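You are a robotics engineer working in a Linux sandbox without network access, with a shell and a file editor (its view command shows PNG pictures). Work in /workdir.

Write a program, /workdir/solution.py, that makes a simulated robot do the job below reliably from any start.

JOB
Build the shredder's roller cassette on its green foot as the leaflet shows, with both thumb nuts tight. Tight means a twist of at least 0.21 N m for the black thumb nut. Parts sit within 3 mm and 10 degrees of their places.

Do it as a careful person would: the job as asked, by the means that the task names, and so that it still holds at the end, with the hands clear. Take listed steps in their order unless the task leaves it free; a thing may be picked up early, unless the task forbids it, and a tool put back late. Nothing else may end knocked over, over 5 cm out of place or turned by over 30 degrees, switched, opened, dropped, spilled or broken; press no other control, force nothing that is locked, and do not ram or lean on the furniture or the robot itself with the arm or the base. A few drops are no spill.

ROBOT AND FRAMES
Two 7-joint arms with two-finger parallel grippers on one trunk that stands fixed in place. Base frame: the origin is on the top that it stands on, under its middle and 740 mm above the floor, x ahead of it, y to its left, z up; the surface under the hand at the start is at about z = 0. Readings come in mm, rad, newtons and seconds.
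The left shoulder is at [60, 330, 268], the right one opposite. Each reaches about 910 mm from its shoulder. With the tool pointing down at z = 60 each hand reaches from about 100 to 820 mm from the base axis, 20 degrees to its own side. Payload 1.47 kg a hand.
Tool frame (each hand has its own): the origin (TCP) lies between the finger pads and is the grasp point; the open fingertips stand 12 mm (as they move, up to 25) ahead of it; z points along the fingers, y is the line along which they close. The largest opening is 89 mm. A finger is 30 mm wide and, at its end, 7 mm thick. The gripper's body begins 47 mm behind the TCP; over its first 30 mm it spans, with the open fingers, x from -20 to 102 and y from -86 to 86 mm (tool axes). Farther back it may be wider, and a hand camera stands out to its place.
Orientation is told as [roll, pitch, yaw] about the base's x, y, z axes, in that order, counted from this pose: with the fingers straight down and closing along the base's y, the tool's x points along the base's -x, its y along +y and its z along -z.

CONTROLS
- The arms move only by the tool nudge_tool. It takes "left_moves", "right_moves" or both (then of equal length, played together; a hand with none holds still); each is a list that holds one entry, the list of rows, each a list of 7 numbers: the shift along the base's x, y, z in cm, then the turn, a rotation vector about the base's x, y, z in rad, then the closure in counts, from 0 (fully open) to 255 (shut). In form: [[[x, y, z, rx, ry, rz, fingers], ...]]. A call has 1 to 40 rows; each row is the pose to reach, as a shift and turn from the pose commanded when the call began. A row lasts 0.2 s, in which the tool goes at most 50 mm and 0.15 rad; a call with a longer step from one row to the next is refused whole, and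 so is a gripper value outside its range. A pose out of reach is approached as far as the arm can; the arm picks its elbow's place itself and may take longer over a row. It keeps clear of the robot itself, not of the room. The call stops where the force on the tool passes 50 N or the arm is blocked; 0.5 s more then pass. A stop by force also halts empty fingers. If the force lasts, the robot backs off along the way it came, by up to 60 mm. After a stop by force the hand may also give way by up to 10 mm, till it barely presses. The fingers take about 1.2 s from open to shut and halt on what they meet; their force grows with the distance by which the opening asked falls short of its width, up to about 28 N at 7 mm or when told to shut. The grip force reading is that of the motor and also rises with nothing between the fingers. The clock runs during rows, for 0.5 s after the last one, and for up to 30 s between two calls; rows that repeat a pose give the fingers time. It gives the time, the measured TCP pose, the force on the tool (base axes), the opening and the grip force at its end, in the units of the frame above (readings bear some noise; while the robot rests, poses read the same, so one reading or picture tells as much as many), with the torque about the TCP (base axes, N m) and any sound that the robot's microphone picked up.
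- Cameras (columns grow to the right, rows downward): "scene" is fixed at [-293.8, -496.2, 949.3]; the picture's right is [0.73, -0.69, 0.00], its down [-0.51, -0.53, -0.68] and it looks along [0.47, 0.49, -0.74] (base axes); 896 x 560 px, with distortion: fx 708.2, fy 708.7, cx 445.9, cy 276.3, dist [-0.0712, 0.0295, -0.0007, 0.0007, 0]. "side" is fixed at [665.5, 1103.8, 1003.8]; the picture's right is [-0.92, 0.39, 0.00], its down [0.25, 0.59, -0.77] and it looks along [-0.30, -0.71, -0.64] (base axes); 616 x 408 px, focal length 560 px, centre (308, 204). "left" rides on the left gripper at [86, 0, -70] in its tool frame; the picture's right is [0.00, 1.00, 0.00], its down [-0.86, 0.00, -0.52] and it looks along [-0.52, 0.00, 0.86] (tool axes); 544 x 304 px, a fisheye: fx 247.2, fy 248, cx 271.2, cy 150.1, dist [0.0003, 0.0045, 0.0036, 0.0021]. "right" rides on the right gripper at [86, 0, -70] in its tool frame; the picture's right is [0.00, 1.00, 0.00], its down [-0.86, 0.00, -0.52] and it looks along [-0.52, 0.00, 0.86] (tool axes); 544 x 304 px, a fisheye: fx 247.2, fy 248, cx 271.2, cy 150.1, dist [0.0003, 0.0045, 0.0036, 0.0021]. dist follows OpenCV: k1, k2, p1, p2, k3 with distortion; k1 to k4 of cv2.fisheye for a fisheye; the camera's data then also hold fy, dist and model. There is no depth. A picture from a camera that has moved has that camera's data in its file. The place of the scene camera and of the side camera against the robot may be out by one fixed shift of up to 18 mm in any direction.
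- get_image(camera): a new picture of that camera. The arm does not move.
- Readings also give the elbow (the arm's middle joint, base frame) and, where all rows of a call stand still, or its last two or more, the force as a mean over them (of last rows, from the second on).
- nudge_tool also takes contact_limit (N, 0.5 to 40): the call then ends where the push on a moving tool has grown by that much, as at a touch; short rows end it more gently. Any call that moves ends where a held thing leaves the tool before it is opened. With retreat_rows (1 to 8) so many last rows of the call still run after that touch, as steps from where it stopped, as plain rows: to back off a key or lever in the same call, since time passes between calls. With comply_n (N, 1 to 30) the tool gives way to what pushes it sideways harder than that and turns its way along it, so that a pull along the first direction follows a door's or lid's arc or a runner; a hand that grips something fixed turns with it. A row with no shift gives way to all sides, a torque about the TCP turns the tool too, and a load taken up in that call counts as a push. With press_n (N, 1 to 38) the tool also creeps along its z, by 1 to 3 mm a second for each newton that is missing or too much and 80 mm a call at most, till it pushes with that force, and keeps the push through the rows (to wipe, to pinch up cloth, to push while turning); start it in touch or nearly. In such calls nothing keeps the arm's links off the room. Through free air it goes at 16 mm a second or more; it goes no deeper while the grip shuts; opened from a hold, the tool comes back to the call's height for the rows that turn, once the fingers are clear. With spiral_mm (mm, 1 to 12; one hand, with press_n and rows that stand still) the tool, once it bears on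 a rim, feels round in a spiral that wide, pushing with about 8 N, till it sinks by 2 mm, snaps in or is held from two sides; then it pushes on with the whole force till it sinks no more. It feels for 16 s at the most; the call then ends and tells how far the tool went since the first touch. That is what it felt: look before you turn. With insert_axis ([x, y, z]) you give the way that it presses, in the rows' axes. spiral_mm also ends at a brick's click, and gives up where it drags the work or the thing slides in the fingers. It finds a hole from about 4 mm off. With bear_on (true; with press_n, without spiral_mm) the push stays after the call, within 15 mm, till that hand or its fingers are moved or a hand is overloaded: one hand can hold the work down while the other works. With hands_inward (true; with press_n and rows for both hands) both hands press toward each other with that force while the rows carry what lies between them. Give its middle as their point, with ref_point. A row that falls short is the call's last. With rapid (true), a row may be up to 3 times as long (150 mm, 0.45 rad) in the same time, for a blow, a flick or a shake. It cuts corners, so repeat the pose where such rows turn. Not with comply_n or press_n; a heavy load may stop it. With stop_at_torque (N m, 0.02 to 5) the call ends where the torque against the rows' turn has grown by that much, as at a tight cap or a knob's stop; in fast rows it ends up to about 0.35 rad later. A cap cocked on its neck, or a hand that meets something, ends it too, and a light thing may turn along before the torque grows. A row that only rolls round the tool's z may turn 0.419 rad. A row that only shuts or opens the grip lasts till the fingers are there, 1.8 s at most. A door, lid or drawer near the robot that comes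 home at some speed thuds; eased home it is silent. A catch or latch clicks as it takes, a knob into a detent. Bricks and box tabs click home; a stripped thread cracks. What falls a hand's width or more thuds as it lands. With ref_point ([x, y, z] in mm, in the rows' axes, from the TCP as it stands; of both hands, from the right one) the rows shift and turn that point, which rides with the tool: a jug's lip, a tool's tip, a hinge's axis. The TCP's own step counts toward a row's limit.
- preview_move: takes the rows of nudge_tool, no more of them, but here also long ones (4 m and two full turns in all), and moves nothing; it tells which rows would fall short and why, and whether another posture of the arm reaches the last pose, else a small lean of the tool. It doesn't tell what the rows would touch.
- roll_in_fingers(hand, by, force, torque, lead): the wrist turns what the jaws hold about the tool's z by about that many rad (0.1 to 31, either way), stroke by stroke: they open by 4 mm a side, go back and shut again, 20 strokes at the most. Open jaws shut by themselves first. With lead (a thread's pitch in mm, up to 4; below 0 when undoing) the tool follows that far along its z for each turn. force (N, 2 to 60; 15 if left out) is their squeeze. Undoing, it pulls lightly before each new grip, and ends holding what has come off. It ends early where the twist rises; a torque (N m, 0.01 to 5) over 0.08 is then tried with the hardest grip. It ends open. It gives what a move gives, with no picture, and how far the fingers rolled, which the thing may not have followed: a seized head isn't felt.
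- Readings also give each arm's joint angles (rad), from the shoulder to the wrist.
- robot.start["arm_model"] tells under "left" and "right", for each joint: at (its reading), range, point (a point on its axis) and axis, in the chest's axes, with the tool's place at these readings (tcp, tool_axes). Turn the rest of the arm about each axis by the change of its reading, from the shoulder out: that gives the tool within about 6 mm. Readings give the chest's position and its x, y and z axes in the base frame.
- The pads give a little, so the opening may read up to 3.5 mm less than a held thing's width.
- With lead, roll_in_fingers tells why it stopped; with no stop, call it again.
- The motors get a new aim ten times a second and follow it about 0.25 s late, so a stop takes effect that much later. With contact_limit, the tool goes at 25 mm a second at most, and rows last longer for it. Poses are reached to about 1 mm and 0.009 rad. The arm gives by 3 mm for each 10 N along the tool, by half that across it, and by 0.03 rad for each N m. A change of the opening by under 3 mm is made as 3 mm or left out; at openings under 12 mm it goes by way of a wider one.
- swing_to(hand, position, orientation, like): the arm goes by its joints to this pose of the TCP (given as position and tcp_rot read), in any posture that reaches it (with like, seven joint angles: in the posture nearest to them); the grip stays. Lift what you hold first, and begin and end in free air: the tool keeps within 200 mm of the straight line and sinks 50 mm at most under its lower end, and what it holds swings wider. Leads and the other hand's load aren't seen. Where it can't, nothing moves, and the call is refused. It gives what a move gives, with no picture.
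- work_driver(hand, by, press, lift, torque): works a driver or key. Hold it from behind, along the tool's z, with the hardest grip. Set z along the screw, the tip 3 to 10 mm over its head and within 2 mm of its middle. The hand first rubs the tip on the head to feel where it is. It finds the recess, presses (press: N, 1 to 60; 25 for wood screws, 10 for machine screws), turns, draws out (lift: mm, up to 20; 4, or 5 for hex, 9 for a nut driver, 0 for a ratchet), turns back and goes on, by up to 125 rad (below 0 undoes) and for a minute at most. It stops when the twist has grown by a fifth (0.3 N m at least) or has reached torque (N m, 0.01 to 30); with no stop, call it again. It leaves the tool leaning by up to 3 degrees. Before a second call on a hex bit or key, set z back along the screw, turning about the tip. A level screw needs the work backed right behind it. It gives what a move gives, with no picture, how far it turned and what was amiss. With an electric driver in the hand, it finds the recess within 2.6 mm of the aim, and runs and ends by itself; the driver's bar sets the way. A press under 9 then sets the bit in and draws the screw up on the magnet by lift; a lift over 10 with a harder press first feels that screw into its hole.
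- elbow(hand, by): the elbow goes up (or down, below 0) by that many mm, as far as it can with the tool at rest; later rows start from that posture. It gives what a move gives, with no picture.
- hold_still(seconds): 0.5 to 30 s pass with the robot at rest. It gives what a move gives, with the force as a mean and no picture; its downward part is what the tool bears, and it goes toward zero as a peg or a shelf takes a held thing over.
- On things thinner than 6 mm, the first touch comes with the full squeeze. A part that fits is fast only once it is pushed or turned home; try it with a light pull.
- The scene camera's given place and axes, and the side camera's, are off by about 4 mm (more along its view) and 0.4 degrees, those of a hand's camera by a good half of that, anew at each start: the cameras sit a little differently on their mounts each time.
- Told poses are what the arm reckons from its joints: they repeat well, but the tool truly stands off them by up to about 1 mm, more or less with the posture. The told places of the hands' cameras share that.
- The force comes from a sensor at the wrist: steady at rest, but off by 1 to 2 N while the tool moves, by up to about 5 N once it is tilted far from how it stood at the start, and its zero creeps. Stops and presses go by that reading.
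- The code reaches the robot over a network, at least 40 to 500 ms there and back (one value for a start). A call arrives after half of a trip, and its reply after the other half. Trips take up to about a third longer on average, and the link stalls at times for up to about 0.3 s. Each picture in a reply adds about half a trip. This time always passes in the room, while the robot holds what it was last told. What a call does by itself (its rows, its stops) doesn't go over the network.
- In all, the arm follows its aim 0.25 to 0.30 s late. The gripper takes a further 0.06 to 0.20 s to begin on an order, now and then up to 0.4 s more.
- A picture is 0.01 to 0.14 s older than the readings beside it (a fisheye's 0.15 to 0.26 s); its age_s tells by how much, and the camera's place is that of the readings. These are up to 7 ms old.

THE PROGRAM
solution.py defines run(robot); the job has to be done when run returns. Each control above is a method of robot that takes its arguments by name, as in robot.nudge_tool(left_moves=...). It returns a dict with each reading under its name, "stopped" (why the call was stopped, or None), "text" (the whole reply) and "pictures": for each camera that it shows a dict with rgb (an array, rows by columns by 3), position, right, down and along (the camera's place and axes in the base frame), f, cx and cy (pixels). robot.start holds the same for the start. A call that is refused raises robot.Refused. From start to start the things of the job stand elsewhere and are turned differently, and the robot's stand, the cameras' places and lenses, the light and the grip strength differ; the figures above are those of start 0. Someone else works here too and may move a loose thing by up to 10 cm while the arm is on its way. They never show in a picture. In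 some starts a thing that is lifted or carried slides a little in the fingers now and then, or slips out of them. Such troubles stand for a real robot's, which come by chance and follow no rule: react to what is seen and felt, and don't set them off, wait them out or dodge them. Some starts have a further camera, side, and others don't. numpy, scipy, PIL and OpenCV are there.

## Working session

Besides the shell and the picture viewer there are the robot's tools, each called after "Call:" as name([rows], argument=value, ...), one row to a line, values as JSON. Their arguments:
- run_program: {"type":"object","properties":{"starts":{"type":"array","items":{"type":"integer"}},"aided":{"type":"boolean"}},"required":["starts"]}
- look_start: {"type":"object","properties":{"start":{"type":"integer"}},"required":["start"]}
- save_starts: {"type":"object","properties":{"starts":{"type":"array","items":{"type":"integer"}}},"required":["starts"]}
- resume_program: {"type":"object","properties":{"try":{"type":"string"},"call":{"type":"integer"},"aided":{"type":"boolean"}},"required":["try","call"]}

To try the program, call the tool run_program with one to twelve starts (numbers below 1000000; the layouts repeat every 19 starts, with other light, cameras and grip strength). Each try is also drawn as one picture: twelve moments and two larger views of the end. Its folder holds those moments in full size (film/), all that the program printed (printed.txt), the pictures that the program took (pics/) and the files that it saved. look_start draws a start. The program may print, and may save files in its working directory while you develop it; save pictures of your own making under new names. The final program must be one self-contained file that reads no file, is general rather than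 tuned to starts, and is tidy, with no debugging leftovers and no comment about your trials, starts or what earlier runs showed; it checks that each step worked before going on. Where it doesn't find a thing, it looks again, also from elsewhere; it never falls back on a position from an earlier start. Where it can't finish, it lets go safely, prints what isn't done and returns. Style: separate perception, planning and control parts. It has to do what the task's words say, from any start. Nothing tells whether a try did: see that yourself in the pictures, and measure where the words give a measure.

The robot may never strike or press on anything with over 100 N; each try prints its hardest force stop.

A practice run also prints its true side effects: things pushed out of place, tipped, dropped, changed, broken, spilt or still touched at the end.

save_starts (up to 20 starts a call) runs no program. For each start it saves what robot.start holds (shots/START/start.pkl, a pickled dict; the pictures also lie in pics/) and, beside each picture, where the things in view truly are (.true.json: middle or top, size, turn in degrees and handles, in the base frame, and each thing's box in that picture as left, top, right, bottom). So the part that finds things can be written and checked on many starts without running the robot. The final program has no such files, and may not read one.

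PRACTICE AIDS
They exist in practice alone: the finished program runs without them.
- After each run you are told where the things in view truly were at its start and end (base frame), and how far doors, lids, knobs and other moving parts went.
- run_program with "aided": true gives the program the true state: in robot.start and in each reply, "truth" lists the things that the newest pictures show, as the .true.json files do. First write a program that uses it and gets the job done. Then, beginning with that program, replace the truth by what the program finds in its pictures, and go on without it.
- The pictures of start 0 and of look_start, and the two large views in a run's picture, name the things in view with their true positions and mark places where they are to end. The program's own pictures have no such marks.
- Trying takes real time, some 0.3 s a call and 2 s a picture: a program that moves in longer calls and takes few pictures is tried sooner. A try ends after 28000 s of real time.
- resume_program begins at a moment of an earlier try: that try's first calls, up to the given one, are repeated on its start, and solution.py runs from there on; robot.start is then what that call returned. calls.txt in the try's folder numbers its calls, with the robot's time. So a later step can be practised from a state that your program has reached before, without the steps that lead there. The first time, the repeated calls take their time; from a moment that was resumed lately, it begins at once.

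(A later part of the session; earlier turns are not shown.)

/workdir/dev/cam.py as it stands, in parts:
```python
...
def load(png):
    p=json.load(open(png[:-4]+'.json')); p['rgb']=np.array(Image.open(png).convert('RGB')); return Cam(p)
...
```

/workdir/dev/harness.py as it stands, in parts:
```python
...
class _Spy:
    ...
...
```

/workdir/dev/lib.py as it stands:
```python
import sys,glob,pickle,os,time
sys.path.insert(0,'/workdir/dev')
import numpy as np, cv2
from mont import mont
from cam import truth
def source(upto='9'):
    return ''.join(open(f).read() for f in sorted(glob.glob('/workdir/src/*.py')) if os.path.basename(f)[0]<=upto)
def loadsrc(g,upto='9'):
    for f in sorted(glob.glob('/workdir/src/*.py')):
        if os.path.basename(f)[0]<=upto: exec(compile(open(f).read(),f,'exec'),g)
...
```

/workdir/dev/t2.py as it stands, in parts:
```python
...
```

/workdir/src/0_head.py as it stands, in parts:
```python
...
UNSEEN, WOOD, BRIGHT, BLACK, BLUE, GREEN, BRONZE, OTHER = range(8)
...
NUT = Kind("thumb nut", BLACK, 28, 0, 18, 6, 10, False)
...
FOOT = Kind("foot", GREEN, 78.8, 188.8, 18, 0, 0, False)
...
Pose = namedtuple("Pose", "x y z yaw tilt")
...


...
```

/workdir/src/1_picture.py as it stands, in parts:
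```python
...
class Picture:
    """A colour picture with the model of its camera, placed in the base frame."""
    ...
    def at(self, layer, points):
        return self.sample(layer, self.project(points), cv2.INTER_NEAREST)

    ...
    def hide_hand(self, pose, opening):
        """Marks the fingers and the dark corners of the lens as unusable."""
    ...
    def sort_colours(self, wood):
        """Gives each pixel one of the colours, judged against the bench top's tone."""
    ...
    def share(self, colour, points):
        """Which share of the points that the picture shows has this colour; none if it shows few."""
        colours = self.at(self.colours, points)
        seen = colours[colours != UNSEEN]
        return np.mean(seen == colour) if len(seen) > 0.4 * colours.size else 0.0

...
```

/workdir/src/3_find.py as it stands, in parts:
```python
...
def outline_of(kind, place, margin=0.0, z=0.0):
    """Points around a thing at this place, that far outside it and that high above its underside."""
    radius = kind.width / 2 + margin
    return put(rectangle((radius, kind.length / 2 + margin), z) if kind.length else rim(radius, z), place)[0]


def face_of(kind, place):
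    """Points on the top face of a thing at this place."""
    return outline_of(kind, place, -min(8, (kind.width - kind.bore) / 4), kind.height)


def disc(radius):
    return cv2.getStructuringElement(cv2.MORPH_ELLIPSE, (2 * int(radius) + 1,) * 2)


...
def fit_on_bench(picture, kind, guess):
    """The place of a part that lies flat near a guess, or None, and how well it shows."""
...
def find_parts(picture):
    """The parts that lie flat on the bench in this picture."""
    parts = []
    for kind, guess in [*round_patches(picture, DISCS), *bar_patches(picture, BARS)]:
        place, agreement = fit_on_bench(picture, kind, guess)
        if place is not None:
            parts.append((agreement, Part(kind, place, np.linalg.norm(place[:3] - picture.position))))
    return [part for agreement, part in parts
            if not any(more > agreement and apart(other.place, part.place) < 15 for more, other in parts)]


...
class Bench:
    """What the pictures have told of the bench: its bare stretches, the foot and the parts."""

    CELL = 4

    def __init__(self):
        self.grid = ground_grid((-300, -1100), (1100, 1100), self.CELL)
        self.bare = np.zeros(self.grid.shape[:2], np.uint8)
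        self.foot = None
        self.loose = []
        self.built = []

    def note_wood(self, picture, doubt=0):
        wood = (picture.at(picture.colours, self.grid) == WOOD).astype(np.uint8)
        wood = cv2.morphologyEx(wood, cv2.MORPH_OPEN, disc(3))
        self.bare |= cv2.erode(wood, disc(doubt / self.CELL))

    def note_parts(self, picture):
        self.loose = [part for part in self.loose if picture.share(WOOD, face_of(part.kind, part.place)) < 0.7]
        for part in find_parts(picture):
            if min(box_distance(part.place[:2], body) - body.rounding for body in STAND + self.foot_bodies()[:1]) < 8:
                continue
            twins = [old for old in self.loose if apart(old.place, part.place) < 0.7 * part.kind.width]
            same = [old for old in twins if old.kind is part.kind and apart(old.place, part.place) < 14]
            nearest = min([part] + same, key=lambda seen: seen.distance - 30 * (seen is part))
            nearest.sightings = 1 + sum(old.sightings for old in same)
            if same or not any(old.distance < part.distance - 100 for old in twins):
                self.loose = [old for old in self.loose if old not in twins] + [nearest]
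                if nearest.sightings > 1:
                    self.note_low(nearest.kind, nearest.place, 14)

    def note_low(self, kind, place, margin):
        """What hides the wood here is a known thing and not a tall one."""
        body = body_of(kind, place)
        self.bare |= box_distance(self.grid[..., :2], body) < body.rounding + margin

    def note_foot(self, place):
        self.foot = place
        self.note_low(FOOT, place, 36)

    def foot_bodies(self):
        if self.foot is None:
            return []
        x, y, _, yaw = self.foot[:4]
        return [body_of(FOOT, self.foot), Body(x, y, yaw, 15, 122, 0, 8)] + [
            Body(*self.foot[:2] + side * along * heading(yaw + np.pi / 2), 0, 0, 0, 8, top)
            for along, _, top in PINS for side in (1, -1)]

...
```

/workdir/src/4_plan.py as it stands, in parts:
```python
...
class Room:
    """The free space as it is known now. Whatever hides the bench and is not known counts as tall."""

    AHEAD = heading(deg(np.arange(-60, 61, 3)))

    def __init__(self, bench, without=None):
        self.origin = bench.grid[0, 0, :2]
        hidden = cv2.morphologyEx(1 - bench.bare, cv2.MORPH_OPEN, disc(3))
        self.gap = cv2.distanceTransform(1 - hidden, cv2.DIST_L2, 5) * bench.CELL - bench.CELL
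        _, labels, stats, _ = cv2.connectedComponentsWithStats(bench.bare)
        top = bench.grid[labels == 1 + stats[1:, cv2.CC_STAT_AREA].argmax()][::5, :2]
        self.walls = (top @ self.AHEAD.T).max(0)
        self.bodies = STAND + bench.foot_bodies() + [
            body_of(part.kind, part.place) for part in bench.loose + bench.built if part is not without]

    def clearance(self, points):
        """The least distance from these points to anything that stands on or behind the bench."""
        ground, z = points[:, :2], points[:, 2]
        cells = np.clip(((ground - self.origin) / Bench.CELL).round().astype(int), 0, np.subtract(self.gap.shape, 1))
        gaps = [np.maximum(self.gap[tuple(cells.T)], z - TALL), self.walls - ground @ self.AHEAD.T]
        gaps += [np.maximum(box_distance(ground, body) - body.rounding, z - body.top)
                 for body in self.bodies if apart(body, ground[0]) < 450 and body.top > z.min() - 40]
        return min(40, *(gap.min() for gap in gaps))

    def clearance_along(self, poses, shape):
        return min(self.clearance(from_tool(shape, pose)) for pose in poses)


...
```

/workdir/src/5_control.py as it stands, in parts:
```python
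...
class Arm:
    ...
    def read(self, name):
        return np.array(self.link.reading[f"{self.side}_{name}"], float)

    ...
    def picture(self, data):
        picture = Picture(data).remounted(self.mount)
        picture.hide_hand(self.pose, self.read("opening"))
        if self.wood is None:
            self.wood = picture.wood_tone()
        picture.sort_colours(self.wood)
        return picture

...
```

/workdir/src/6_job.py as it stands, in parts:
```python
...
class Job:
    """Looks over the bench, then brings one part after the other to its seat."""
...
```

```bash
    def is_open(self, arm, goal):
        """Whether the arm can get to a pose high above the bench without coming near a wall."""
        way = self.way(arm, goal)
        high = [pose for pose in way if pose[2] > TALL + 30]
        return Room(self.bench).clearance_along(high[len(high) // 3:], hand_points(88)) > 30 and arm.can_follow(way)

    def lookout(self, arm, bearing, radius, z, tilt):
        """A pose with the camera outward; the bearing counts toward the arm's own side."""
        bearing = arm.sign * deg(bearing)
        return Pose(*arm.base + radius * heading(bearing), z, bearing + arm.sign * np.pi, tilt)

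    def park(self, arm):
        for bearing, radius in product(range(55, -10, -12), (380, 290)):
            if arm.parked:
                return
            goal = self.lookout(arm, bearing, radius, 400, 0.1)
            if self.is_open(arm, goal):
                self.go(arm, goal)
                arm.parked = True
                note("  parked", arm.side, bearing, radius)  #D

    def hand_over_to(self, arm):
        for other in self.arms:
            if other is not arm:
                self.park(other)
        self.active = arm

    # ---------------------------------------------------------------- looking

    def look(self, arm):
        picture = arm.look()
        self.bench.note_wood(picture)
        self.bench.note_parts(picture)
        return picture

    def survey(self, arm, radius):
        """Pictures of the bench from around this arm's base, outward first and then inward."""
        for bearing, tilt in [*product((-20, 15, 50), [0.65]), *product((50, 15, -20, -55), [0.1]), (-55, 0.65)]:
            goal = self.lookout(arm, bearing, radius, 345, tilt)
            if bearing < -30:
                self.hand_over_to(arm)
            if self.is_open(arm, goal):
                self.go(arm, goal)
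                yield self.look(arm)

    def gauge(self, arm):
        """Measures the foot, and this hand's camera against it, with the wrist at several yaws."""
        foot, pictures = self.bench.foot, []
        for twist in (200, 130, 60, 270):
            self.go(arm, Pose(*foot[:2], CARRY_Z + 10, polar(arm.base, foot)[0] + arm.sign * deg(twist), 0))
            pictures.append(arm.look())
        arm.foot, arm.mount, agreement = calibrate(pictures, foot)
        note("gauge", arm.side, arm.foot[:2], np.degrees(arm.foot[3]), arm.mount, agreement)  #D
        if agreement < 0.5:
            raise Mishap("the foot could not be measured")
        self.bench.note_foot(arm.foot)
        for picture in pictures:
            self.bench.note_wood(picture.remounted(arm.mount))
            self.bench.note_parts(picture.remounted(arm.mount))

    def get_to_know(self):
        feet = []
        for arm in self.arms:
            if feet:
                self.hand_over_to(arm)
            for radius in (400, 320, 480):
                feet += [foot for foot in map(find_foot, self.survey(arm, radius)) if foot is not None]
                if feet:
                    break
            else:
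                raise Mishap("the foot was not found")
            if self.bench.foot is None:
                self.bench.note_foot(min(feet, key=lambda foot: sum(apart(foot, other) for other in feet)))
            self.hand_over_to(arm)
            self.gauge(arm)

    def search_for(self, kind):
        """Looks over the bench again, each time from other places, until such a part shows."""
        for radius in (380, 290, 490):
            for arm in sorted(self.arms, key=lambda arm: arm is not self.active):
                self.hand_over_to(arm)
                if any(self.bench.sure_of(kind) for _ in self.survey(arm, radius)):
                    return
        raise Mishap(f"no {kind.name} was found")

    # ---------------------------------------------------------------- taking a part

    def choose(self, kind):
        """A part of this kind and a grasp for it that its arm can really get to."""
        if not self.bench.sure_of(kind):
            self.search_for(kind)
        options = []
        for part in self.bench.sure_of(kind):
            room = Room(self.bench, without=part)
            options += [(grasp.cost + 1.5 * (arm is not self.active), part, grasp)
                        for arm in self.arms for grasp in grasps(room, arm, part)[:12]]
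        for _, part, grasp in sorted(options, key=lambda option: option[0]):
            self.hand_over_to(grasp.arm)
            if grasp.arm.can_follow([*self.way(grasp.arm, backed(grasp.pose, HOVER)), grasp.pose]):
                return part, grasp
            note("  unreachable", grasp.arm.side, np.array(grasp.pose))  #D
        raise Mishap(f"no {kind.name} can be reached")

    def close_in(self, part, grasp):
        """Goes above a part and measures it there; gives the part and the grasp as they are now."""
        arm, kind = grasp.arm, part.kind
        arm.opening = grasp.opening
        self.go(arm, backed(grasp.pose, HOVER))
        for _ in range(3):
            picture = self.look(arm)
            seen = [near for near in self.bench.loose if near.kind is kind and apart(near.place, part.place) < 25]
            place = fit_on_bench(picture, kind, seen[0].place)[0] if seen else None
            if place is None:
                self.bench.loose = [other for other in self.bench.loose if other not in seen]
                self.go(arm, arm.pose._replace(z=260))
                self.look(arm)
                raise Mishap(f"the {kind.name} is no longer where it was")
            part, aimed = seen[0], grasp.pose
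            part.place = place
            options = sorted(grasps(Room(self.bench, without=part), arm, part), key=lambda option: (
                option.cost + 3 * abs(option.pose.yaw - aimed.yaw) + 10 * abs(option.pose.tilt - aimed.tilt)))
            if not options:
                raise Mishap(f"there is no room around the {kind.name}")
            grasp = options[0]
            note("  closer", place, np.array(grasp.pose), grasp.opening, grasp.cost)  #D
            if apart(grasp.pose, aimed) < 12 and abs(grasp.pose.yaw - aimed.yaw) < 0.4:
                return part, grasp
            self.go(arm, backed(grasp.pose, HOVER))
        raise Mishap(f"the {kind.name} could not be measured")

    def grip(self, part, grasp):
        """Comes down on a part and grips it; gives its place against the hand."""
        arm = grasp.arm
        arm.opening = grasp.opening
        arm.travel(line(arm.pose, backed(grasp.pose, 35)))
        arm.settle(backed(grasp.pose, 35))
        if arm.feel_to(grasp.pose) and arm.pose.z > grasp.pose.z + 2.5:
            raise Mishap(f"the fingers met something on their way down to the {part.kind.name}")
        arm.fingers(part.kind.width - 10)
        note("  grip", arm.read("opening"), arm.read("gripper_force"), np.subtract(arm.pose, grasp.pose))  #D
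        if not arm.holds(part.kind):
            raise Mishap(f"the fingers missed the {part.kind.name}")
        self.bench.loose.remove(part)
        return hold_of(arm.pose, part.place) * (1, 0, 1, 1)

    def load_of(self, arm, kind, hold):
        """The outline of the held part in the tool frame."""
        return [to_tool(outline_of(kind, held_place(arm.pose, hold)), arm.pose)]

    def set_down(self, arm, kind, hold):
        """Puts the held part on a free stretch of the bench, where it can be taken upright."""
        load = self.load_of(arm, kind, hold)
        for spot in free_spots(Room(self.bench), arm, np.vstack([hand_points(round(kind.width + 16)), *load]))[:8]:
            spot = spot._replace(z=-hold[2])
            if arm.can_follow([*self.way(arm, backed(spot, 20), load), spot]):
                self.go(arm, backed(spot, 20), load)
                arm.feel_to(spot, 5)
                self.bench.loose.append(Part(kind, held_place(arm.pose, hold) * (1, 1, 0, 1, 0, 0), 300, 2))
                arm.fingers(kind.width + 12)
                return
        raise Mishap(f"there is no free place for the {kind.name}")

    def take(self, kind):
        """Gets a part of this kind into an upright hand; gives the arm and the part's place against it."""
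        for _ in range(3):
            part, grasp = self.close_in(*self.choose(kind))
            hold = self.grip(part, grasp)
            if not grasp.pose.tilt:
                return grasp.arm, hold
            self.set_down(grasp.arm, kind, hold)
        raise Mishap(f"the {kind.name} could not be taken upright")

    # ---------------------------------------------------------------- seating a part

    def measure_hold(self, arm, kind, hold):
        place = fit_in_hand(arm.look(), kind, held_place(arm.pose, hold), arm.pose.yaw) if arm.holds(kind) else None
        if place is None:
            raise Mishap(f"the {kind.name} is no longer in the hand as it was")
        return hold_of(arm.pose, place)

    def lower(self, arm, seat, hold):
        """Threads the held part onto its pins and takes it as far down as the hand can go."""
        kind, place = seat.kind, seat_place(arm.foot, seat)
        top = POST_TOP if kind.length or kind is NUT else SHAFT_TOP
        self.go(arm, pose_over(arm, kind, place, hold, POST_TOP + 12), self.load_of(arm, kind, hold))
        for _ in range(4):
            hold = self.measure_hold(arm, kind, hold)
            arm.settle(pose_over(arm, kind, place, hold, POST_TOP + 5))
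            goal = pose_over(arm, kind, place, hold, max(seat.z + 1.5, LOWEST_OVER_PINS + hold[2]))
            stopped = arm.feel_to(goal)
            reached = arm.pose.z + hold[2]
            note("  lowered", stopped, reached, goal.z + hold[2], arm.read("contact_force"), np.subtract(arm.pose, goal))  #D
            if reached < top - 4:
                return hold
            arm.travel(line(arm.pose, pose_over(arm, kind, place, hold, POST_TOP + 12)))
        raise Mishap(f"the {kind.name} does not go onto its pins")

    def screw_down(self, arm, seat):
        """Runs the held nut down its stud, stroke by stroke, and tightens it."""
        stud = seat_place(arm.foot, seat)
        wound_back = polar(arm.base, stud)[0] + arm.sign * np.pi + STROKE / 2

        def take_anew(yaw):
            arm.fingers(NUT.width + 10)
            goal = Pose(*stud[:2], arm.pose.z, yaw, 0)
            arm.travel(line(arm.pose, goal, turn_step=0.38))
            arm.settle(goal)
            arm.fingers(0)
            if not arm.holds(NUT):
                raise Mishap("the thumb nut left its stud")

        arm.fingers(0)
        home = arm.twist(arm.pose.yaw - wound_back + STROKE, 0.2, press_n=3, stop_at_torque=0.1)
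        for _ in range(14):
            note("  stroke", home, np.array(arm.pose), arm.read("torque"), arm.read("contact_force"))  #D
            if home:
                break
            take_anew(wound_back)
            home = arm.twist(STROKE, 0.2, press_n=3, stop_at_torque=0.1)
        for _ in range(4):
            take_anew(wound_back - 0.5)
            arm.twist(2.0, 0.1)
            note("  slip", arm.read("torque"), arm.read("gripper_force"))  #D
            take_anew(wound_back - 0.5)
            tight = arm.twist(1.2, 0.03, stop_at_torque=TIGHT + 0.03)
            note("  check", tight, np.array(arm.pose), arm.read("torque"))  #D
            if tight:
                arm.twist(0.8, 0.05)
                return
        raise Mishap("the thumb nut does not get tight")

    def fill(self, seat):
        """Brings a part to this seat and checks that it sits there."""
        kind = seat.kind
        arm, hold = self.take(kind)
        hold = self.lower(arm, seat, hold)
        if kind is NUT:
            self.screw_down(arm, seat)
        arm.fingers(kind.width + 8)
        place = seat_place(arm.foot, seat)
        arm.travel(line(arm.pose, arm.pose._replace(z=CARRY_Z + 10)))
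        height = height_on_pins(self.look(arm), kind, place)
        if height is None or abs(height) > 2.5:
            note("NOT SEATED", height)  #D
        self.bench.built.append(Part(kind, place))

    def recover(self, arm):
        """Lets go and lifts the hand clear."""
        arm.fingers(min(FULL_OPENING, arm.read("opening") + 10))
        if arm.pose.z < CARRY_Z:
            arm.follow(line(arm.pose, backed(arm.pose, CARRY_Z - arm.pose.z)))

    def build(self):
        self.get_to_know()
        for seat in leaflet():
            for attempt in range(5):
                note("STEP", seat.kind.name, seat.y, seat.z, self.link.reading["time"])  #D
                try:
                    self.fill(seat)
                    break
                except Mishap as mishap:
                    print(f"Trying again: {mishap}.")
                    self.recover(self.active)
            else:
                raise Mishap(f"the {seat.kind.name} could not be seated")
        self.park(self.active)


def run(robot):
    job = Job(robot)
    try:
        job.build()
        print("The cassette is built and both thumb nuts are tight.")
    except Mishap as mishap:
        print(f"Not done: {mishap}.")
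EOF
python3 - <<'EOF'
s=open('/workdir/src/0_head.py').read()
s=s.replace('from functools import cached_property, partial\n','from functools import cache, cached_property, partial\nfrom itertools import product\n')
s=s.replace('KINDS = (GEAR, RING, SPACER, BUSH, NUT, COVER, PLATE)','DISCS, BARS = (GEAR, RING, SPACER, BUSH, NUT), (COVER, PLATE)')
a=s.index('# ------------------------------------------------------------------ geometry')
s=s[:a]+'''# ------------------------------------------------------------------ the robot and its ways

BASES = {"left": (60.0, 330.0), "right": (60.0, -330.0)}
FULL_OPENING = 88.7
WRIST_LENGTH = 290
TOOL_DOWN = np.diag([-1.0, 1.0, -1.0])
MOUNT_DOUBT = np.array([5, 5, 5, 1, 1, 1])
# The gripper's body and its camera: from and to along the tool's x, half-width, start behind the TCP.
HAND_BLOCKS = [(-22, 22, 52, 47), (-40, 40, 52, 65), (-58, -30, 18, 75), (20, 112, 25, 62), (100, 130, 25, 90)]

# An upright body: its middle, yaw and half-sizes, the radius that rounds it off, and its top.
Body = namedtuple("Body", "x y yaw half_x half_y rounding top")
STAND = [Body(*base, 0, 0, 0, 68, 330) for base in BASES.values()] + [
    Body(0, 0, 0, 0, 0, 50, 125), Body(-15, 0, 0, 90, 28, 0, 125), Body(-100, 0, 0, 100, 0, 30, np.inf)]

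STEP, TURN_STEP = 44, 0.135     # the most that a row shifts and turns the hand
CARRY_Z = 165                   # the TCP's height at which the fingers pass over the pins
LOWEST_OVER_PINS = 77           # the TCP's height at which the gripper's body still clears them
TALL = 290                      # nothing that stands on the bench is taken to be taller
HOVER = 62                      # how far before its grasp the hand looks at a part
TOUCH = 8                       # the push that counts as meeting something
STROKE = 4.8                    # one turn of the wrist on a nut
TIGHT = 0.21                    # N m

# ------------------------------------------------------------------ geometry

# A pose of a hand: the TCP, the yaw, and the tilt about the closing line (camera up is positive).
Pose = namedtuple("Pose", "x y z yaw tilt")
# A place of a thing: x, y and z of its underside, its yaw, and its lean about the base's x and y.
X, Y, Z, YAW, LEAN_X, LEAN_Y = np.eye(6)


def wrap(angle, period=2 * np.pi):
    return (angle + period / 2) % period - period / 2


def heading(angle):
    return np.stack([np.cos(angle), np.sin(angle)], -1)


def apart(first, second, axes=2):
    return np.linalg.norm(np.subtract(first[:axes], second[:axes]))


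def tool_axes(pose):
    return TOOL_DOWN @ Rotation.from_euler("yz", [pose[4], pose[3]]).as_matrix().T


def from_tool(points, pose):
    return points @ tool_axes(pose) + pose[:3]


def to_tool(points, pose):
    return (points - pose[:3]) @ tool_axes(pose).T


def box_distance(points, box):
    """The level distance from points to a box given by its middle, yaw and half-sizes."""
    local = (points - np.array(box[:2])) @ heading(box[2] + np.array([0, np.pi / 2])).T
    return np.linalg.norm(np.maximum(abs(local) - box[3:5], 0), axis=-1)


def body_of(kind, place):
    size = (kind.width / 2, kind.length / 2, 0) if kind.length else (0, 0, kind.width / 2)
    return Body(place[0], place[1], place[3], *size, place[2] + kind.height)


'''+s[s.index('def fingertip'):]
open('/workdir/src/0_head.py','w').write(s)
s=open('/workdir/src/2_fit.py').read()
s=s.replace('''# An edge model is an array of rows: a point, then the edge's direction there. A place is
# x, y, z of a thing's underside, its yaw, and its lean about the base's x and y.
''','''# An edge model is an array of rows: a point, then the edge's direction there.
''')
open('/workdir/src/2_fit.py','w').write(s)
s=open('/workdir/src/4_plan.py').read()
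s=s.replace('def line(start, goal, step=STEP):','def line(start, goal, turn_step=TURN_STEP):').replace('np.linalg.norm(change[:3]) / step, np.linalg.norm(change[3:]) / TURN_STEP','np.linalg.norm(change[:3]) / STEP, np.linalg.norm(change[3:]) / turn_step')
open('/workdir/src/4_plan.py','w').write(s)
EOF
cat > dev/harness.py <<'EOF'


# ------------------------------------------------------------------ development only
import pickle, time as _time, traceback
np.set_printoptions(precision=2, suppress=True, linewidth=200)
_LOG = []
def note(*a):
    _LOG.append(' '.join(f'{x:.2f}' if isinstance(x, (float, np.floating)) else str(x) for x in a))
    with open('log.txt', 'a') as f: f.write(_LOG[-1] + '\n')
class _Spy:
    def __init__(s, r):
        s.r = r; s.start = r.start; s.Refused = r.Refused; s.last = r.start; s.shots = []; s.n = 0; s.calls = []
    def __getattr__(s, name):
        def call(**k):
            s.n += 1
            out = getattr(s.r, name)(**k)
            if name == 'get_image':
                c = k['camera']
                s.shots.append(dict(side=c, pic=out['pictures'][c], reading={a: b for a, b in s.last.items() if a.startswith(c + '_') or a == 'time'}, truth=out.get('truth')))
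                note('    pic', len(s.shots) - 1, c, 'call', s.n)
                if out.get('truth') and c + '_position' in s.last:
                    p = np.array(s.last[c + '_position'])
                    near = sorted((t for t in out['truth'] if np.hypot(*(p[:2] - t['centre'][:2])) < 16), key=lambda t: -t['centre'][2])[:1]
                    for t in near: note('    truth', t['name'], t['centre'], t['yaw'], t['tilt'], 'tcp', p)
            elif name == 'preview_move':
                if 'would fall short' in out['text']: note('    preview', out['text'][:260].replace('\n', ' '))
            else:
                s.last = out
                s.calls.append({a: b for a, b in out.items() if a not in ('pictures', 'truth', 'text')})
                if out['stopped']: note('    stop', s.n, out['stopped'])
                for l in out['text'].split('\n'):
                    if 'sound' in l or 'heard' in l: note('    sound', s.n, l[:100])
            return out
        return call
_run = run
def run(robot):
    spy = _Spy(robot); t0 = _time.time(); c0 = _time.process_time()
    global print
    _print = print
    def print(*a): _print(*a); note('PRINT', *a)
    try: _run(spy)
    except Exception: print(traceback.format_exc()[-1200:])
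    finally:
        print('sim %.0f s, real %.0f s, cpu %.0f s, %d calls, %d pics' % (spy.last['time'], _time.time() - t0, _time.process_time() - c0, spy.n, len(spy.shots)))
        pickle.dump(dict(shots=spy.shots, start=robot.start, calls=spy.calls), open('shots.pkl', 'wb'))
EOF
cat > dev/build.py <<'EOF'
import sys,glob,re
s=''.join(open(f).read() for f in sorted(glob.glob('/workdir/src/*.py')))
if 'final' in sys.argv: s=''.join(l for l in s.splitlines(True) if not l.rstrip().endswith('#D'))
else:
    for f in sys.argv[1:]: s+='\n'+open(f).read()
    s+=open('/workdir/dev/harness.py').read()
compile(s,'s','exec'); open('/workdir/solution.py','w').write(s); print(s.count('\n'),'lines')
EOF
cat >> dev/lib.py <<'EOF'
np.set_printoptions(precision=2, suppress=True, linewidth=200)
def note(*a): print(*[f'{x:.2f}' if isinstance(x,(float,np.floating)) else x for x in a])
EOF
python3 dev/build.py
cat > dev/t2.py <<'EOF'
from lib import *
loadsrc(globals(),'9')
from t1 import NAME as N0
NAME={k:globals()[{'gear':'GEAR','ring':'RING','spacer':'SPACER','bush':'BUSH','gear cover':'COVER','end plate':'PLATE','thumb nut':'NUT'}[v.name]] for k,v in N0.items()}
class R: pass
def world(d):
    r=R(); r.start=d['start']; job=Job(r); feet=[]
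    for s in d['shots']:
        a=job.arms[s['side']=='right']
        p=Picture(s['pic']); p.hide_hand(Pose(*s['pose']),s['opening']); p.sort_colours(a.wood)
        job.bench.note_wood(p); job.bench.note_parts(p); f=find_foot(p)
        if f is not None: feet.append(f)
    job.bench.note_foot(min(feet, key=lambda foot: sum(apart(foot, other) for other in feet)))
    return job,feet
def drawmap(job):
    b=job.bench; room=Room(b); im=np.repeat((np.clip(room.gap,0,40)*3+(room.gap>-1)*100).astype(np.uint8)[...,None],3,2)
    for body in room.bodies: im[box_distance(b.grid[...,:2],body)<=body.rounding]=(255,0,0) if body.top>30 else (0,0,255)
    im[(b.grid[...,:2]@room.AHEAD.T>room.walls).any(-1)]=(0,120,0)
    return im[::-1,::-1][50:,60:-60].copy()
if __name__=='__main__':
  ims=[]
  for n in map(int,sys.argv[1:]):
    d=pickle.load(open(f'/workdir/runs/020_start{n}/shots.pkl','rb')); t0=time.time()
    job,feet=world(d); b=job.bench; ims.append(drawmap(job))
    print(n,len(feet),b.foot,[len(b.sure_of(k)) for k in DISCS+BARS],'unsure',[(p.kind.name,p.place[:2].round()) for p in b.loose if p.sightings<2],'%.1f'%(time.time()-t0)); t0=time.time()
    for part in b.loose:
        if part.sightings<2: continue
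        b.built=[Part(s.kind,seat_place(b.foot,s)) for s in leaflet()[:[s.kind for s in leaflet()].index(part.kind)+(8 if part.kind in(RING,SPACER) else 1)]]
        room=Room(b,part); G=sorted([g for a in job.arms for g in grasps(room,a,part)],key=lambda g:g.cost)
        if not G or G[0].cost>1.5: print('   ',part.kind.name,part.place[:4],len(G),*([G[0].arm.side,np.array(G[0].pose),G[0].opening,round(G[0].cost,1)] if G else []))
    print('   %.1f'%(time.time()-t0))
  mont(ims,'/workdir/tmp/a.png',4,1)
EOF
cd dev && python3 t2.py 2 1 4 7 10 11 12 15 16 17
```

```text
1234 lines
2 8 [281.  102.4   0.    0.    0.    0. ] [2, 5, 5, 2, 2, 1, 1] unsure [('gear', array([ 608., -371.]))] 13.9
    ring [103.48 486.96   0.    -0.53] 41 left [102.85 484.62  26.35   4.45  -0.26] 71 6.9
    bush [202.61 -11.35   0.     0.  ] 48 left [202.61 -11.35  35.37   0.52   0.  ] 40 8.0
    bush [247.5  -17.79   0.     0.  ] 11 left [247.5  -20.38  39.39   1.57  -0.44] 40 12.9
    thumb nut [269.25 258.28   0.     0.  ] 51 right [269.25 258.28  32.22  -1.57   0.  ] 44 2.8
    spacer [ 234.12 -349.53    0.      0.  ] 60 left [ 234.12 -349.53   26.17    2.09    0.  ] 45 1.8
    spacer [ 509.97 -161.63    0.     -0.  ] 44 right [ 509.54 -160.02   29.2    -4.45   -0.26] 45 7.1
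   6.9
1 9 [332.5  51.4   0.    0.    0.    0. ] [2, 5, 5, 2, 2, 1, 2] unsure [('ring', array([796., 569.])), ('ring', array([587., 217.]))] 14.1
    ring [417.48  56.61   0.     0.1 ] 15 right [417.48  56.61  23.22  -2.78   0.  ] 71 2.3
    end plate [342.64  49.3    0.     0.02] 0
    spacer [386.22 -71.95   0.     0.  ] 52 left [386.22 -71.95  26.17   2.36   0.  ] 45 3.4
    spacer [ 498.48 -205.46    0.     -0.  ] 57 right [ 498.48 -205.46   26.17   -5.24    0.  ] 45 3.3
    spacer [510.86 -21.41   0.     0.  ] 3 left [508.44 -22.06  30.21   0.26  -0.44] 45 9.1
   8.7
4 9 [330.9  51.    0.    0.    0.    0. ] [2, 5, 5, 2, 2, 1, 1] unsure [('gear', array([799., 547.])), ('thumb nut', array([778., 380.])), ('thumb nut', array([784., -45.])), ('thumb nut', array([553., -32.]))] 18.4
    ring [489.5  377.2    0.     0.45] 28 left [489.5  377.2   23.22   5.68   0.  ] 71 2.1
    ring [224.16 444.2    0.    -0.11] 58 left [224.16 444.2   23.22   3.82   0.  ] 71 2.1
    ring [482.03 236.78   0.    -0.37] 37 left [482.03 236.78  23.22   0.67   0.  ] 71 3.1
    bush [422.8   46.75   0.     0.  ] 28 left [421.66  45.61  38.39   0.79   0.26] 40 7.5
    ring [168.75 347.13   0.    -0.52] 9 left [169.96 347.45  27.54   3.4   -0.44] 71 7.8
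    spacer [478.19  80.47   0.    -0.  ] 32 right [478.19  80.47  26.17  -0.52   0.  ] 45 2.7
    bush [238.28  70.02   0.     0.  ] 10 right [238.28  70.02  35.37   0.     0.  ] 40 2.1
    thumb nut [500.05 -13.98   0.     0.  ] 3 left [497.86 -15.24  36.26   0.52  -0.44] 44 11.7
    spacer [ 214.01 -400.96    0.      0.  ] 61 left [ 214.01 -400.96   26.17    2.09    0.  ] 45 2.5
   8.5
7 2 [340.3  225.3    0.    -0.77   0.     0.  ] [2, 5, 5, 2, 2, 1, 1] unsure [] 6.0
    thumb nut [378.89 146.11   0.     0.  ] 6 right [378.89 147.75  35.25  -1.57   0.26] 44 15.9
    spacer [ 51.23 -97.54   0.     0.  ] 14 left [ 50.4  -96.11  29.2    2.09  -0.26] 45 6.9
    spacer [126.6    1.09   0.     0.  ] 24 left [124.94   1.09  29.2    3.14  -0.26] 45 7.4
    end plate [ 234.73 -171.02    0.      0.81] 80 right [ 198.37 -136.71   24.05   -0.76    0.  ] 66 3.1
   6.9
10 7 [284.4 149.5   0.    0.    0.    0. ] [2, 5, 5, 2, 2, 1, 1] unsure [('end plate', array([289., 152.])), ('ring', array([-22., 341.])), ('ring', array([ 600., -345.]))] 14.0
    gear [227.2  357.78   0.     0.08] 45 right [227.2  357.78  24.29  -2.36   0.  ] 64 1.9
    ring [451.42 240.12   0.    -0.24] 11 left [451.42 240.12  23.22   0.28   0.  ] 71 2.5
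    spacer [ 233.13 -342.27    0.      0.  ] 58 left [ 233.13 -342.27   26.17    2.09    0.  ] 45 1.8
    bush [477.39  51.39   0.     0.  ] 7 left [474.89  50.72  39.39   0.26  -0.44] 40 8.6
   5.9
11 6 [ 331.4 -251.2    0.     0.     0.     0. ] [2, 5, 5, 2, 1, 1, 1] unsure [('gear', array([ 795., -587.]))] 10.4
    ring [137.98  -5.     0.    -0.38] 57 left [135.58  -4.72  26.35   3.02  -0.26] 71 6.8
    spacer [ 179.13 -268.62    0.      0.  ] 26 left [ 179.13 -268.62   26.17    3.67    0.  ] 45 3.0
    spacer [ 172.07 -352.9     0.      0.  ] 12 right [ 174.49 -353.55   30.21   -3.4    -0.44] 45 7.5
   3.2
12 9 [330.1  52.2   0.    0.    0.    0. ] [2, 5, 5, 2, 2, 1, 1] unsure [('gear cover', array([ 129., -172.])), ('thumb nut', array([578., 208.])), ('end plate', array([343.,  54.])), ('gear', array([ 654., -417.])), ('end plate', array([476., -41.]))] 10.7
    gear [252.3  392.4    0.    -0.51] 29 left [252.3  392.4   24.29   3.33   0.  ] 64 2.0
    gear [498.17 120.59   0.    -0.42] 10 right [500.12 119.72  27.38  -0.42  -0.26] 64 7.4
    thumb nut [516.04 213.59   0.    -0.  ] 23 right [513.51 213.59  36.26  -0.    -0.44] 44 8.8
    ring [ 93.8  232.05   0.    -0.1 ] 6 left [ 94.31 230.91  27.54   1.99  -0.44] 71 8.3
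    bush [421.45 105.19   0.     0.  ] 25 left [421.45 105.19  35.37   3.14   0.  ] 40 2.3
    gear cover [ 135.75 -127.38    0.      2.9 ] 102 left [ 135.75 -127.38   23.4     1.33    0.  ] 70 8.6
    end plate [457.51 -79.53   0.     2.64] 208 right [457.51 -79.53  24.05  -2.07   0.  ] 66 4.7
   5.5
15 7 [330.9 149.6   0.    0.    0.    0. ] [2, 5, 5, 2, 2, 1, 0] unsure [('ring', array([579., -55.])), ('gear', array([ 644., -330.])), ('end plate', array([399.,  55.]))] 9.8
    ring [197.27 401.28   0.    -0.45] 46 right [197.27 401.28  23.22  -2.55   0.  ] 71 2.6
    bush [420.34 221.77   0.     0.  ] 53 left [420.34 221.77  35.37   3.14   0.  ] 40 3.6
    thumb nut [239.87 102.12   0.    -0.  ] 63 right [239.87 102.12  32.22  -0.     0.  ] 44 3.7
   4.1
16 8 [282.2 101.4   0.    0.    0.    0. ] [2, 5, 5, 2, 2, 1, 1] unsure [('end plate', array([ 391., -257.])), ('ring', array([748., 555.])), ('gear', array([536., -64.])), ('ring', array([ 607., -371.]))] 13.7
    ring [119.16 480.43   0.     0.38] 42 left [118.21 478.21  26.35   4.31  -0.26] 71 6.8
    gear [137.51  37.54   0.    -0.11] 37 right [137.51  37.54  24.29  -2.2    0.  ] 64 2.4
    gear [168.53 353.67   0.    -0.42] 8 left [170.17 354.14  28.51   3.42  -0.44] 64 7.7
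    spacer [452.95 -76.9    0.     0.  ] 43 right [452.95 -76.9   26.17  -0.26   0.  ] 45 2.3
    gear cover [ 199.99 -296.41    0.      0.29] 54 left [ 179.7  -229.42   23.4     1.86    0.  ] 70 4.5
    end plate [ 419.77 -288.28    0.      0.75] 87 right [ 419.77 -288.28   24.05   -3.96    0.  ] 66 2.6
   3.5
17 7 [330.9 150.7   0.    0.    0.    0. ] [2, 5, 5, 2, 2, 1, 1] unsure [('gear', array([799., 561.])), ('end plate', array([ 523., -176.])), ('gear', array([ 640., -333.]))] 12.3
    ring [185.5  466.38   0.     0.46] 65 left [183.13 465.91  26.35   3.34  -0.26] 71 6.5
    thumb nut [467.48 213.11   0.    -0.  ] 11 left [465.69 214.9   36.26   5.5   -0.44] 44 9.2
    ring [248.79 346.57   0.    -0.45] 64 right [248.79 346.57  23.22  -1.76   0.  ] 71 1.8
    end plate [ 505.83 -218.47    0.      2.63] 22 right [ 471.5  -279.48   24.05   -2.08    0.  ] 66 5.0
   4.4
```

View /workdir/tmp/a.png

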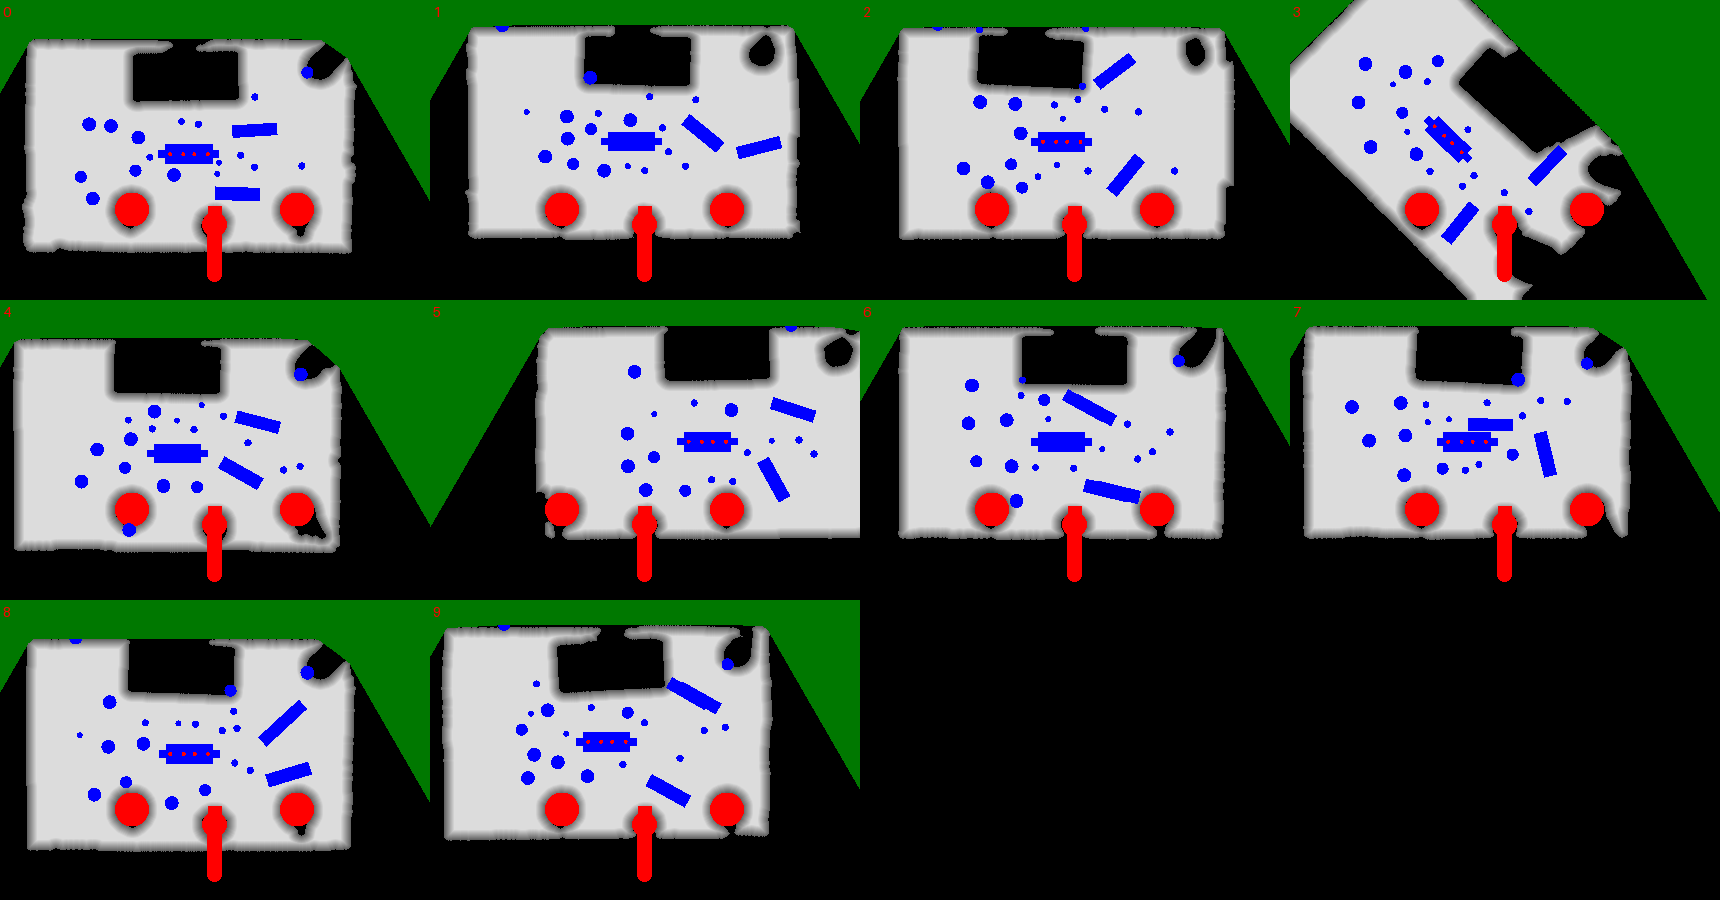

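```bash
cd /workdir && python3 - <<'EOF'
s=open('/workdir/src/3_find.py').read()
s=s.replace('''        place, agreement = fit_on_bench(picture, kind, guess)
        if place is not None:
            parts''','''        place, agreement = fit_on_bench(picture, kind, guess)
        if place is not None and np.mean(picture.at(picture.usable, outline_of(kind, place, 3))) > 0.88:
            parts''')
s=s.replace('''        self.bare = np.zeros(self.grid.shape[:2], np.uint8)
''','''        self.clear = np.zeros((len(self.LEVELS), *self.grid.shape[:2]), np.uint8)
''').replace('''    CELL = 4
''','''    CELL = 4
    LEVELS = (0, 50, 90, 140)
''')
s=s.replace('''        wood = (picture.at(picture.colours, self.grid) == WOOD).astype(np.uint8)
        wood = cv2.morphologyEx(wood, cv2.MORPH_OPEN, disc(3))
        self.bare |= cv2.erode(wood, disc(doubt / self.CELL))
''','''        """Marks the cells, at each level, through which the picture sees the bench top."""
        wood = cv2.morphologyEx((picture.colours == WOOD).astype(np.uint8), cv2.MORPH_OPEN, disc(3))
        for index, level in enumerate(self.LEVELS):
            if level < picture.position[2] - 60:
                self.clear[index:] |= cv2.erode(picture.at(wood, self.grid + (0, 0, level)), disc(doubt / self.CELL))
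''')
s=s.replace('self.bare |= box_distance','self.clear |= box_distance')
s=s.replace('''            if min(box_distance(part.place[:2], body) - body.rounding for body in STAND + self.foot_bodies()[:1]) < 8:
                continue
''','''            if self.is_taken(part.place):
                continue
''')
s=s.replace('''        self.foot = place
        self.note_low(FOOT, place, 36)
''','''        self.foot = place
        self.loose = [part for part in self.loose if not self.is_taken(part.place)]
        self.note_low(FOOT, place, 36)

    def is_taken(self, place):
        """Whether the robot or the foot stands there, so that no loose part can."""
        return any(box_distance(place[:2], body) < body.rounding + 8 for body in STAND + self.foot_bodies()[:1])
''')
open('/workdir/src/3_find.py','w').write(s)
s=open('/workdir/src/4_plan.py').read()
s=s.replace('''        hidden = cv2.morphologyEx(1 - bench.bare, cv2.MORPH_OPEN, disc(3))
        self.gap = cv2.distanceTransform(1 - hidden, cv2.DIST_L2, 5) * bench.CELL - bench.CELL
        _, labels, stats, _ = cv2.connectedComponentsWithStats(bench.bare)
''','''        free = [cv2.morphologyEx(level, cv2.MORPH_CLOSE, disc(3)) for level in bench.clear]
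        self.gaps = (np.dstack([cv2.distanceTransform(level, cv2.DIST_L2, 5) for level in free]) - 2) * bench.CELL
        self.tops = np.array([*bench.LEVELS[1:], TALL])
        _, labels, stats, _ = cv2.connectedComponentsWithStats(bench.clear[0])
''')
s=s.replace('''        cells = np.clip(((ground - self.origin) / Bench.CELL).round().astype(int), 0, np.subtract(self.gap.shape, 1))
        gaps = [np.maximum(self.gap[tuple(cells.T)], z - TALL), self.walls - ground @ self.AHEAD.T]
''','''        cells = np.clip(np.rint((ground - self.origin) / Bench.CELL), 0, np.subtract(self.gaps.shape[:2], 1)).astype(int)
        gaps = [np.maximum(self.gaps[tuple(cells.T)], z[:, None] - self.tops), self.walls - ground @ self.AHEAD.T]
''').replace("Whatever hides the bench and is not known counts as tall.","Whatever has not been seen through counts as solid.")
open('/workdir/src/4_plan.py','w').write(s)
s=open('/workdir/dev/t2.py').read()
s=s.replace("(np.clip(room.gap,0,40)*3+(room.gap>-1)*100)","((room.gaps>-7).sum(2)*55)")
open('/workdir/dev/t2.py','w').write(s)
EOF
cd dev && python3 - <<'EOF'
from t2 import *
d=pickle.load(open(f'/workdir/runs/020_start11/shots.pkl','rb'))
r=R(); r.start=d['start']; job=Job(r)
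for s in d['shots']:
    a=job.arms[s['side']=='right']
    p=Picture(s['pic']); p.hide_hand(Pose(*s['pose']),s['opening']); p.sort_colours(a.wood)
    print([round(p.share(WOOD,face_of(q.kind,q.place)),2) for q in job.bench.loose if q.kind is NUT],end=' ')
    job.bench.note_parts(p); print([(q.place[:2],q.sightings) for q in job.bench.loose if q.kind is NUT])
EOF
python3 t2.py 1 4 7 12 15 17
```

```text
[] [(array([506.91,  59.97]), 1)]
[np.float64(0.0)] [(array([503.69,  61.01]), 2)]
[np.float64(0.21)] [(array([ 284.04, -411.65]), 1), (array([503.69,  61.01]), 3)]
[0.0, np.float64(0.21)] [(array([ 284.04, -411.65]), 1), (array([503.69,  61.01]), 4)]
[0.0, np.float64(0.0)] [(array([ 284.04, -411.65]), 1), (array([503.66,  62.37]), 5)]
[np.float64(0.21), np.float64(0.0)] [(array([ 284.04, -411.65]), 1), (array([503.66,  62.37]), 6)]
[np.float64(0.0), 0.0] [(array([503.66,  62.37]), 6), (array([ 287.04, -416.49]), 2)]
[np.float64(0.42), np.float64(0.08)] [(array([503.66,  62.37]), 6), (array([ 289.08, -411.76]), 3)]
[np.float64(0.0), 0.0] [(array([ 289.08, -411.76]), 3), (array([503.66,  62.37]), 7)]
[0.0, np.float64(0.17)] [(array([ 289.08, -411.76]), 3), (array([503.66,  62.37]), 8)]
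[0.0, np.float64(0.25)] [(array([ 289.08, -411.76]), 3), (array([503.66,  62.37]), 9)]
[np.float64(0.29), 0.0] [(array([503.66,  62.37]), 9), (array([ 289.08, -411.76]), 4)]
[np.float64(0.46), np.float64(0.0)] [(array([503.66,  62.37]), 9), (array([ 287.11, -411.37]), 5)]
[np.float64(0.79), np.float64(0.0)] [(array([ 287.11, -411.37]), 6)]
1 9 [332.5  51.4   0.    0.    0.    0. ] [2, 5, 5, 2, 2, 1, 1] unsure [('ring', array([796., 569.]))] 18.0
    ring [417.48  56.61   0.     0.1 ] 18 left [417.48  56.61  23.22   2.45   0.  ] 63 7.5
    spacer [386.22 -71.95   0.     0.  ] 56 left [386.22 -71.95  26.17   2.36   0.  ] 45 3.4
    spacer [ 498.48 -205.46    0.     -0.  ] 29 right [ 498.48 -205.46   26.17   -3.4     0.  ] 45 1.6
    spacer [510.42 -20.33   0.    -0.  ] 2 left [507.99 -20.98  30.21   0.26  -0.44] 45 10.3
   4.8
4 9 [330.9  51.    0.    0.    0.    0. ] [2, 5, 5, 2, 2, 1, 1] unsure [('gear', array([799., 547.])), ('thumb nut', array([778., 380.])), ('thumb nut', array([784., -45.])), ('thumb nut', array([553., -32.]))] 17.9
    ring [489.5  377.2    0.     0.45] 44 left [489.5  377.2   23.22   5.42   0.  ] 71 1.7
    ring [224.16 444.2    0.    -0.11] 58 left [224.16 444.2   23.22   3.82   0.  ] 71 2.1
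    ring [482.03 236.78   0.    -0.37] 32 right [482.03 236.78  23.22  -0.11   0.  ] 71 4.7
    spacer [478.19  80.47   0.    -0.  ] 19 right [479.36  79.29  29.2   -0.79  -0.26] 45 7.7
    bush [422.8   46.75   0.     0.  ] 29 left [421.66  47.88  38.39   2.36  -0.26] 40 7.3
    ring [168.75 347.13   0.    -0.52] 9 left [169.96 347.45  27.54   3.4   -0.44] 71 7.7
    bush [238.28  70.02   0.     0.  ] 10 right [238.28  70.02  35.37   0.     0.  ] 40 2.1
    thumb nut [500.05 -13.98   0.     0.  ] 3 left [497.86 -15.24  36.26   0.52  -0.44] 44 11.7
    spacer [ 214.01 -400.96    0.      0.  ] 61 left [ 214.01 -400.96   26.17    2.09    0.  ] 45 2.5
   7.8
7 2 [340.3  225.3    0.    -0.77   0.     0.  ] [2, 5, 5, 2, 2, 1, 1] unsure [] 7.1
    thumb nut [378.89 146.11   0.     0.  ] 6 right [378.89 147.75  35.25  -1.57   0.26] 44 15.9
    spacer [ 51.23 -97.54   0.     0.  ] 14 left [ 50.4  -96.11  29.2    2.09  -0.26] 45 6.9
    spacer [126.6    1.09   0.     0.  ] 26 left [124.94   1.09  29.2    3.14  -0.26] 45 7.4
    end plate [ 234.73 -171.02    0.      0.81] 24 left [ 212.91 -150.44   24.05    2.39    0.  ] 66 2.5
   6.4
12 9 [330.1  52.2   0.    0.    0.    0. ] [2, 5, 5, 2, 2, 1, 1] unsure [('thumb nut', array([578., 208.])), ('gear', array([ 654., -417.]))] 11.9
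    gear [252.3  392.4    0.    -0.51] 29 left [252.3  392.4   24.29   3.33   0.  ] 64 2.0
    gear [498.17 120.59   0.    -0.42] 9 right [500.12 119.72  27.38  -0.42  -0.26] 64 7.5
    thumb nut [516.04 213.59   0.    -0.  ] 32 right [517.63 213.16  35.25  -0.26  -0.26] 44 8.7
    ring [ 93.8  232.05   0.    -0.1 ] 5 left [ 94.31 230.91  27.54   1.99  -0.44] 71 8.3
    bush [422.19 101.43   0.     0.  ] 46 right [422.19 101.43  35.37  -2.62   0.  ] 40 3.6
   4.3
15 7 [330.9 149.6   0.    0.    0.    0. ] [2, 5, 5, 2, 2, 1, 1] unsure [('ring', array([579., -55.])), ('gear', array([ 644., -330.]))] 15.2
    ring [197.27 401.28   0.    -0.45] 48 right [197.27 401.28  23.22  -2.55   0.  ] 71 2.6
    spacer [486.42  69.67   0.     0.  ] 12 right [486.42  69.67  26.17  -0.52   0.  ] 45 2.0
    bush [420.34 221.77   0.     0.  ] 55 left [420.34 221.77  35.37   3.14   0.  ] 40 3.6
    thumb nut [239.87 102.12   0.    -0.  ] 63 right [239.87 102.12  32.22  -0.     0.  ] 44 3.7
    end plate [402.38  56.72   0.     3.12] 64 right [400.99  -3.27  24.05  -1.59   0.  ] 66 3.6
   7.8
17 7 [330.9 150.7   0.    0.    0.    0. ] [2, 5, 5, 2, 2, 1, 1] unsure [('gear', array([799., 561.])), ('gear', array([ 640., -333.]))] 16.3
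    ring [185.5  466.38   0.     0.46] 65 left [183.13 465.91  26.35   3.34  -0.26] 71 6.5
    thumb nut [467.48 213.11   0.    -0.  ] 8 right [468.91 212.29  35.25  -0.52  -0.26] 44 9.5
    ring [248.79 346.57   0.    -0.45] 64 right [248.79 346.57  23.22  -1.76   0.  ] 71 1.8
   4.1
```

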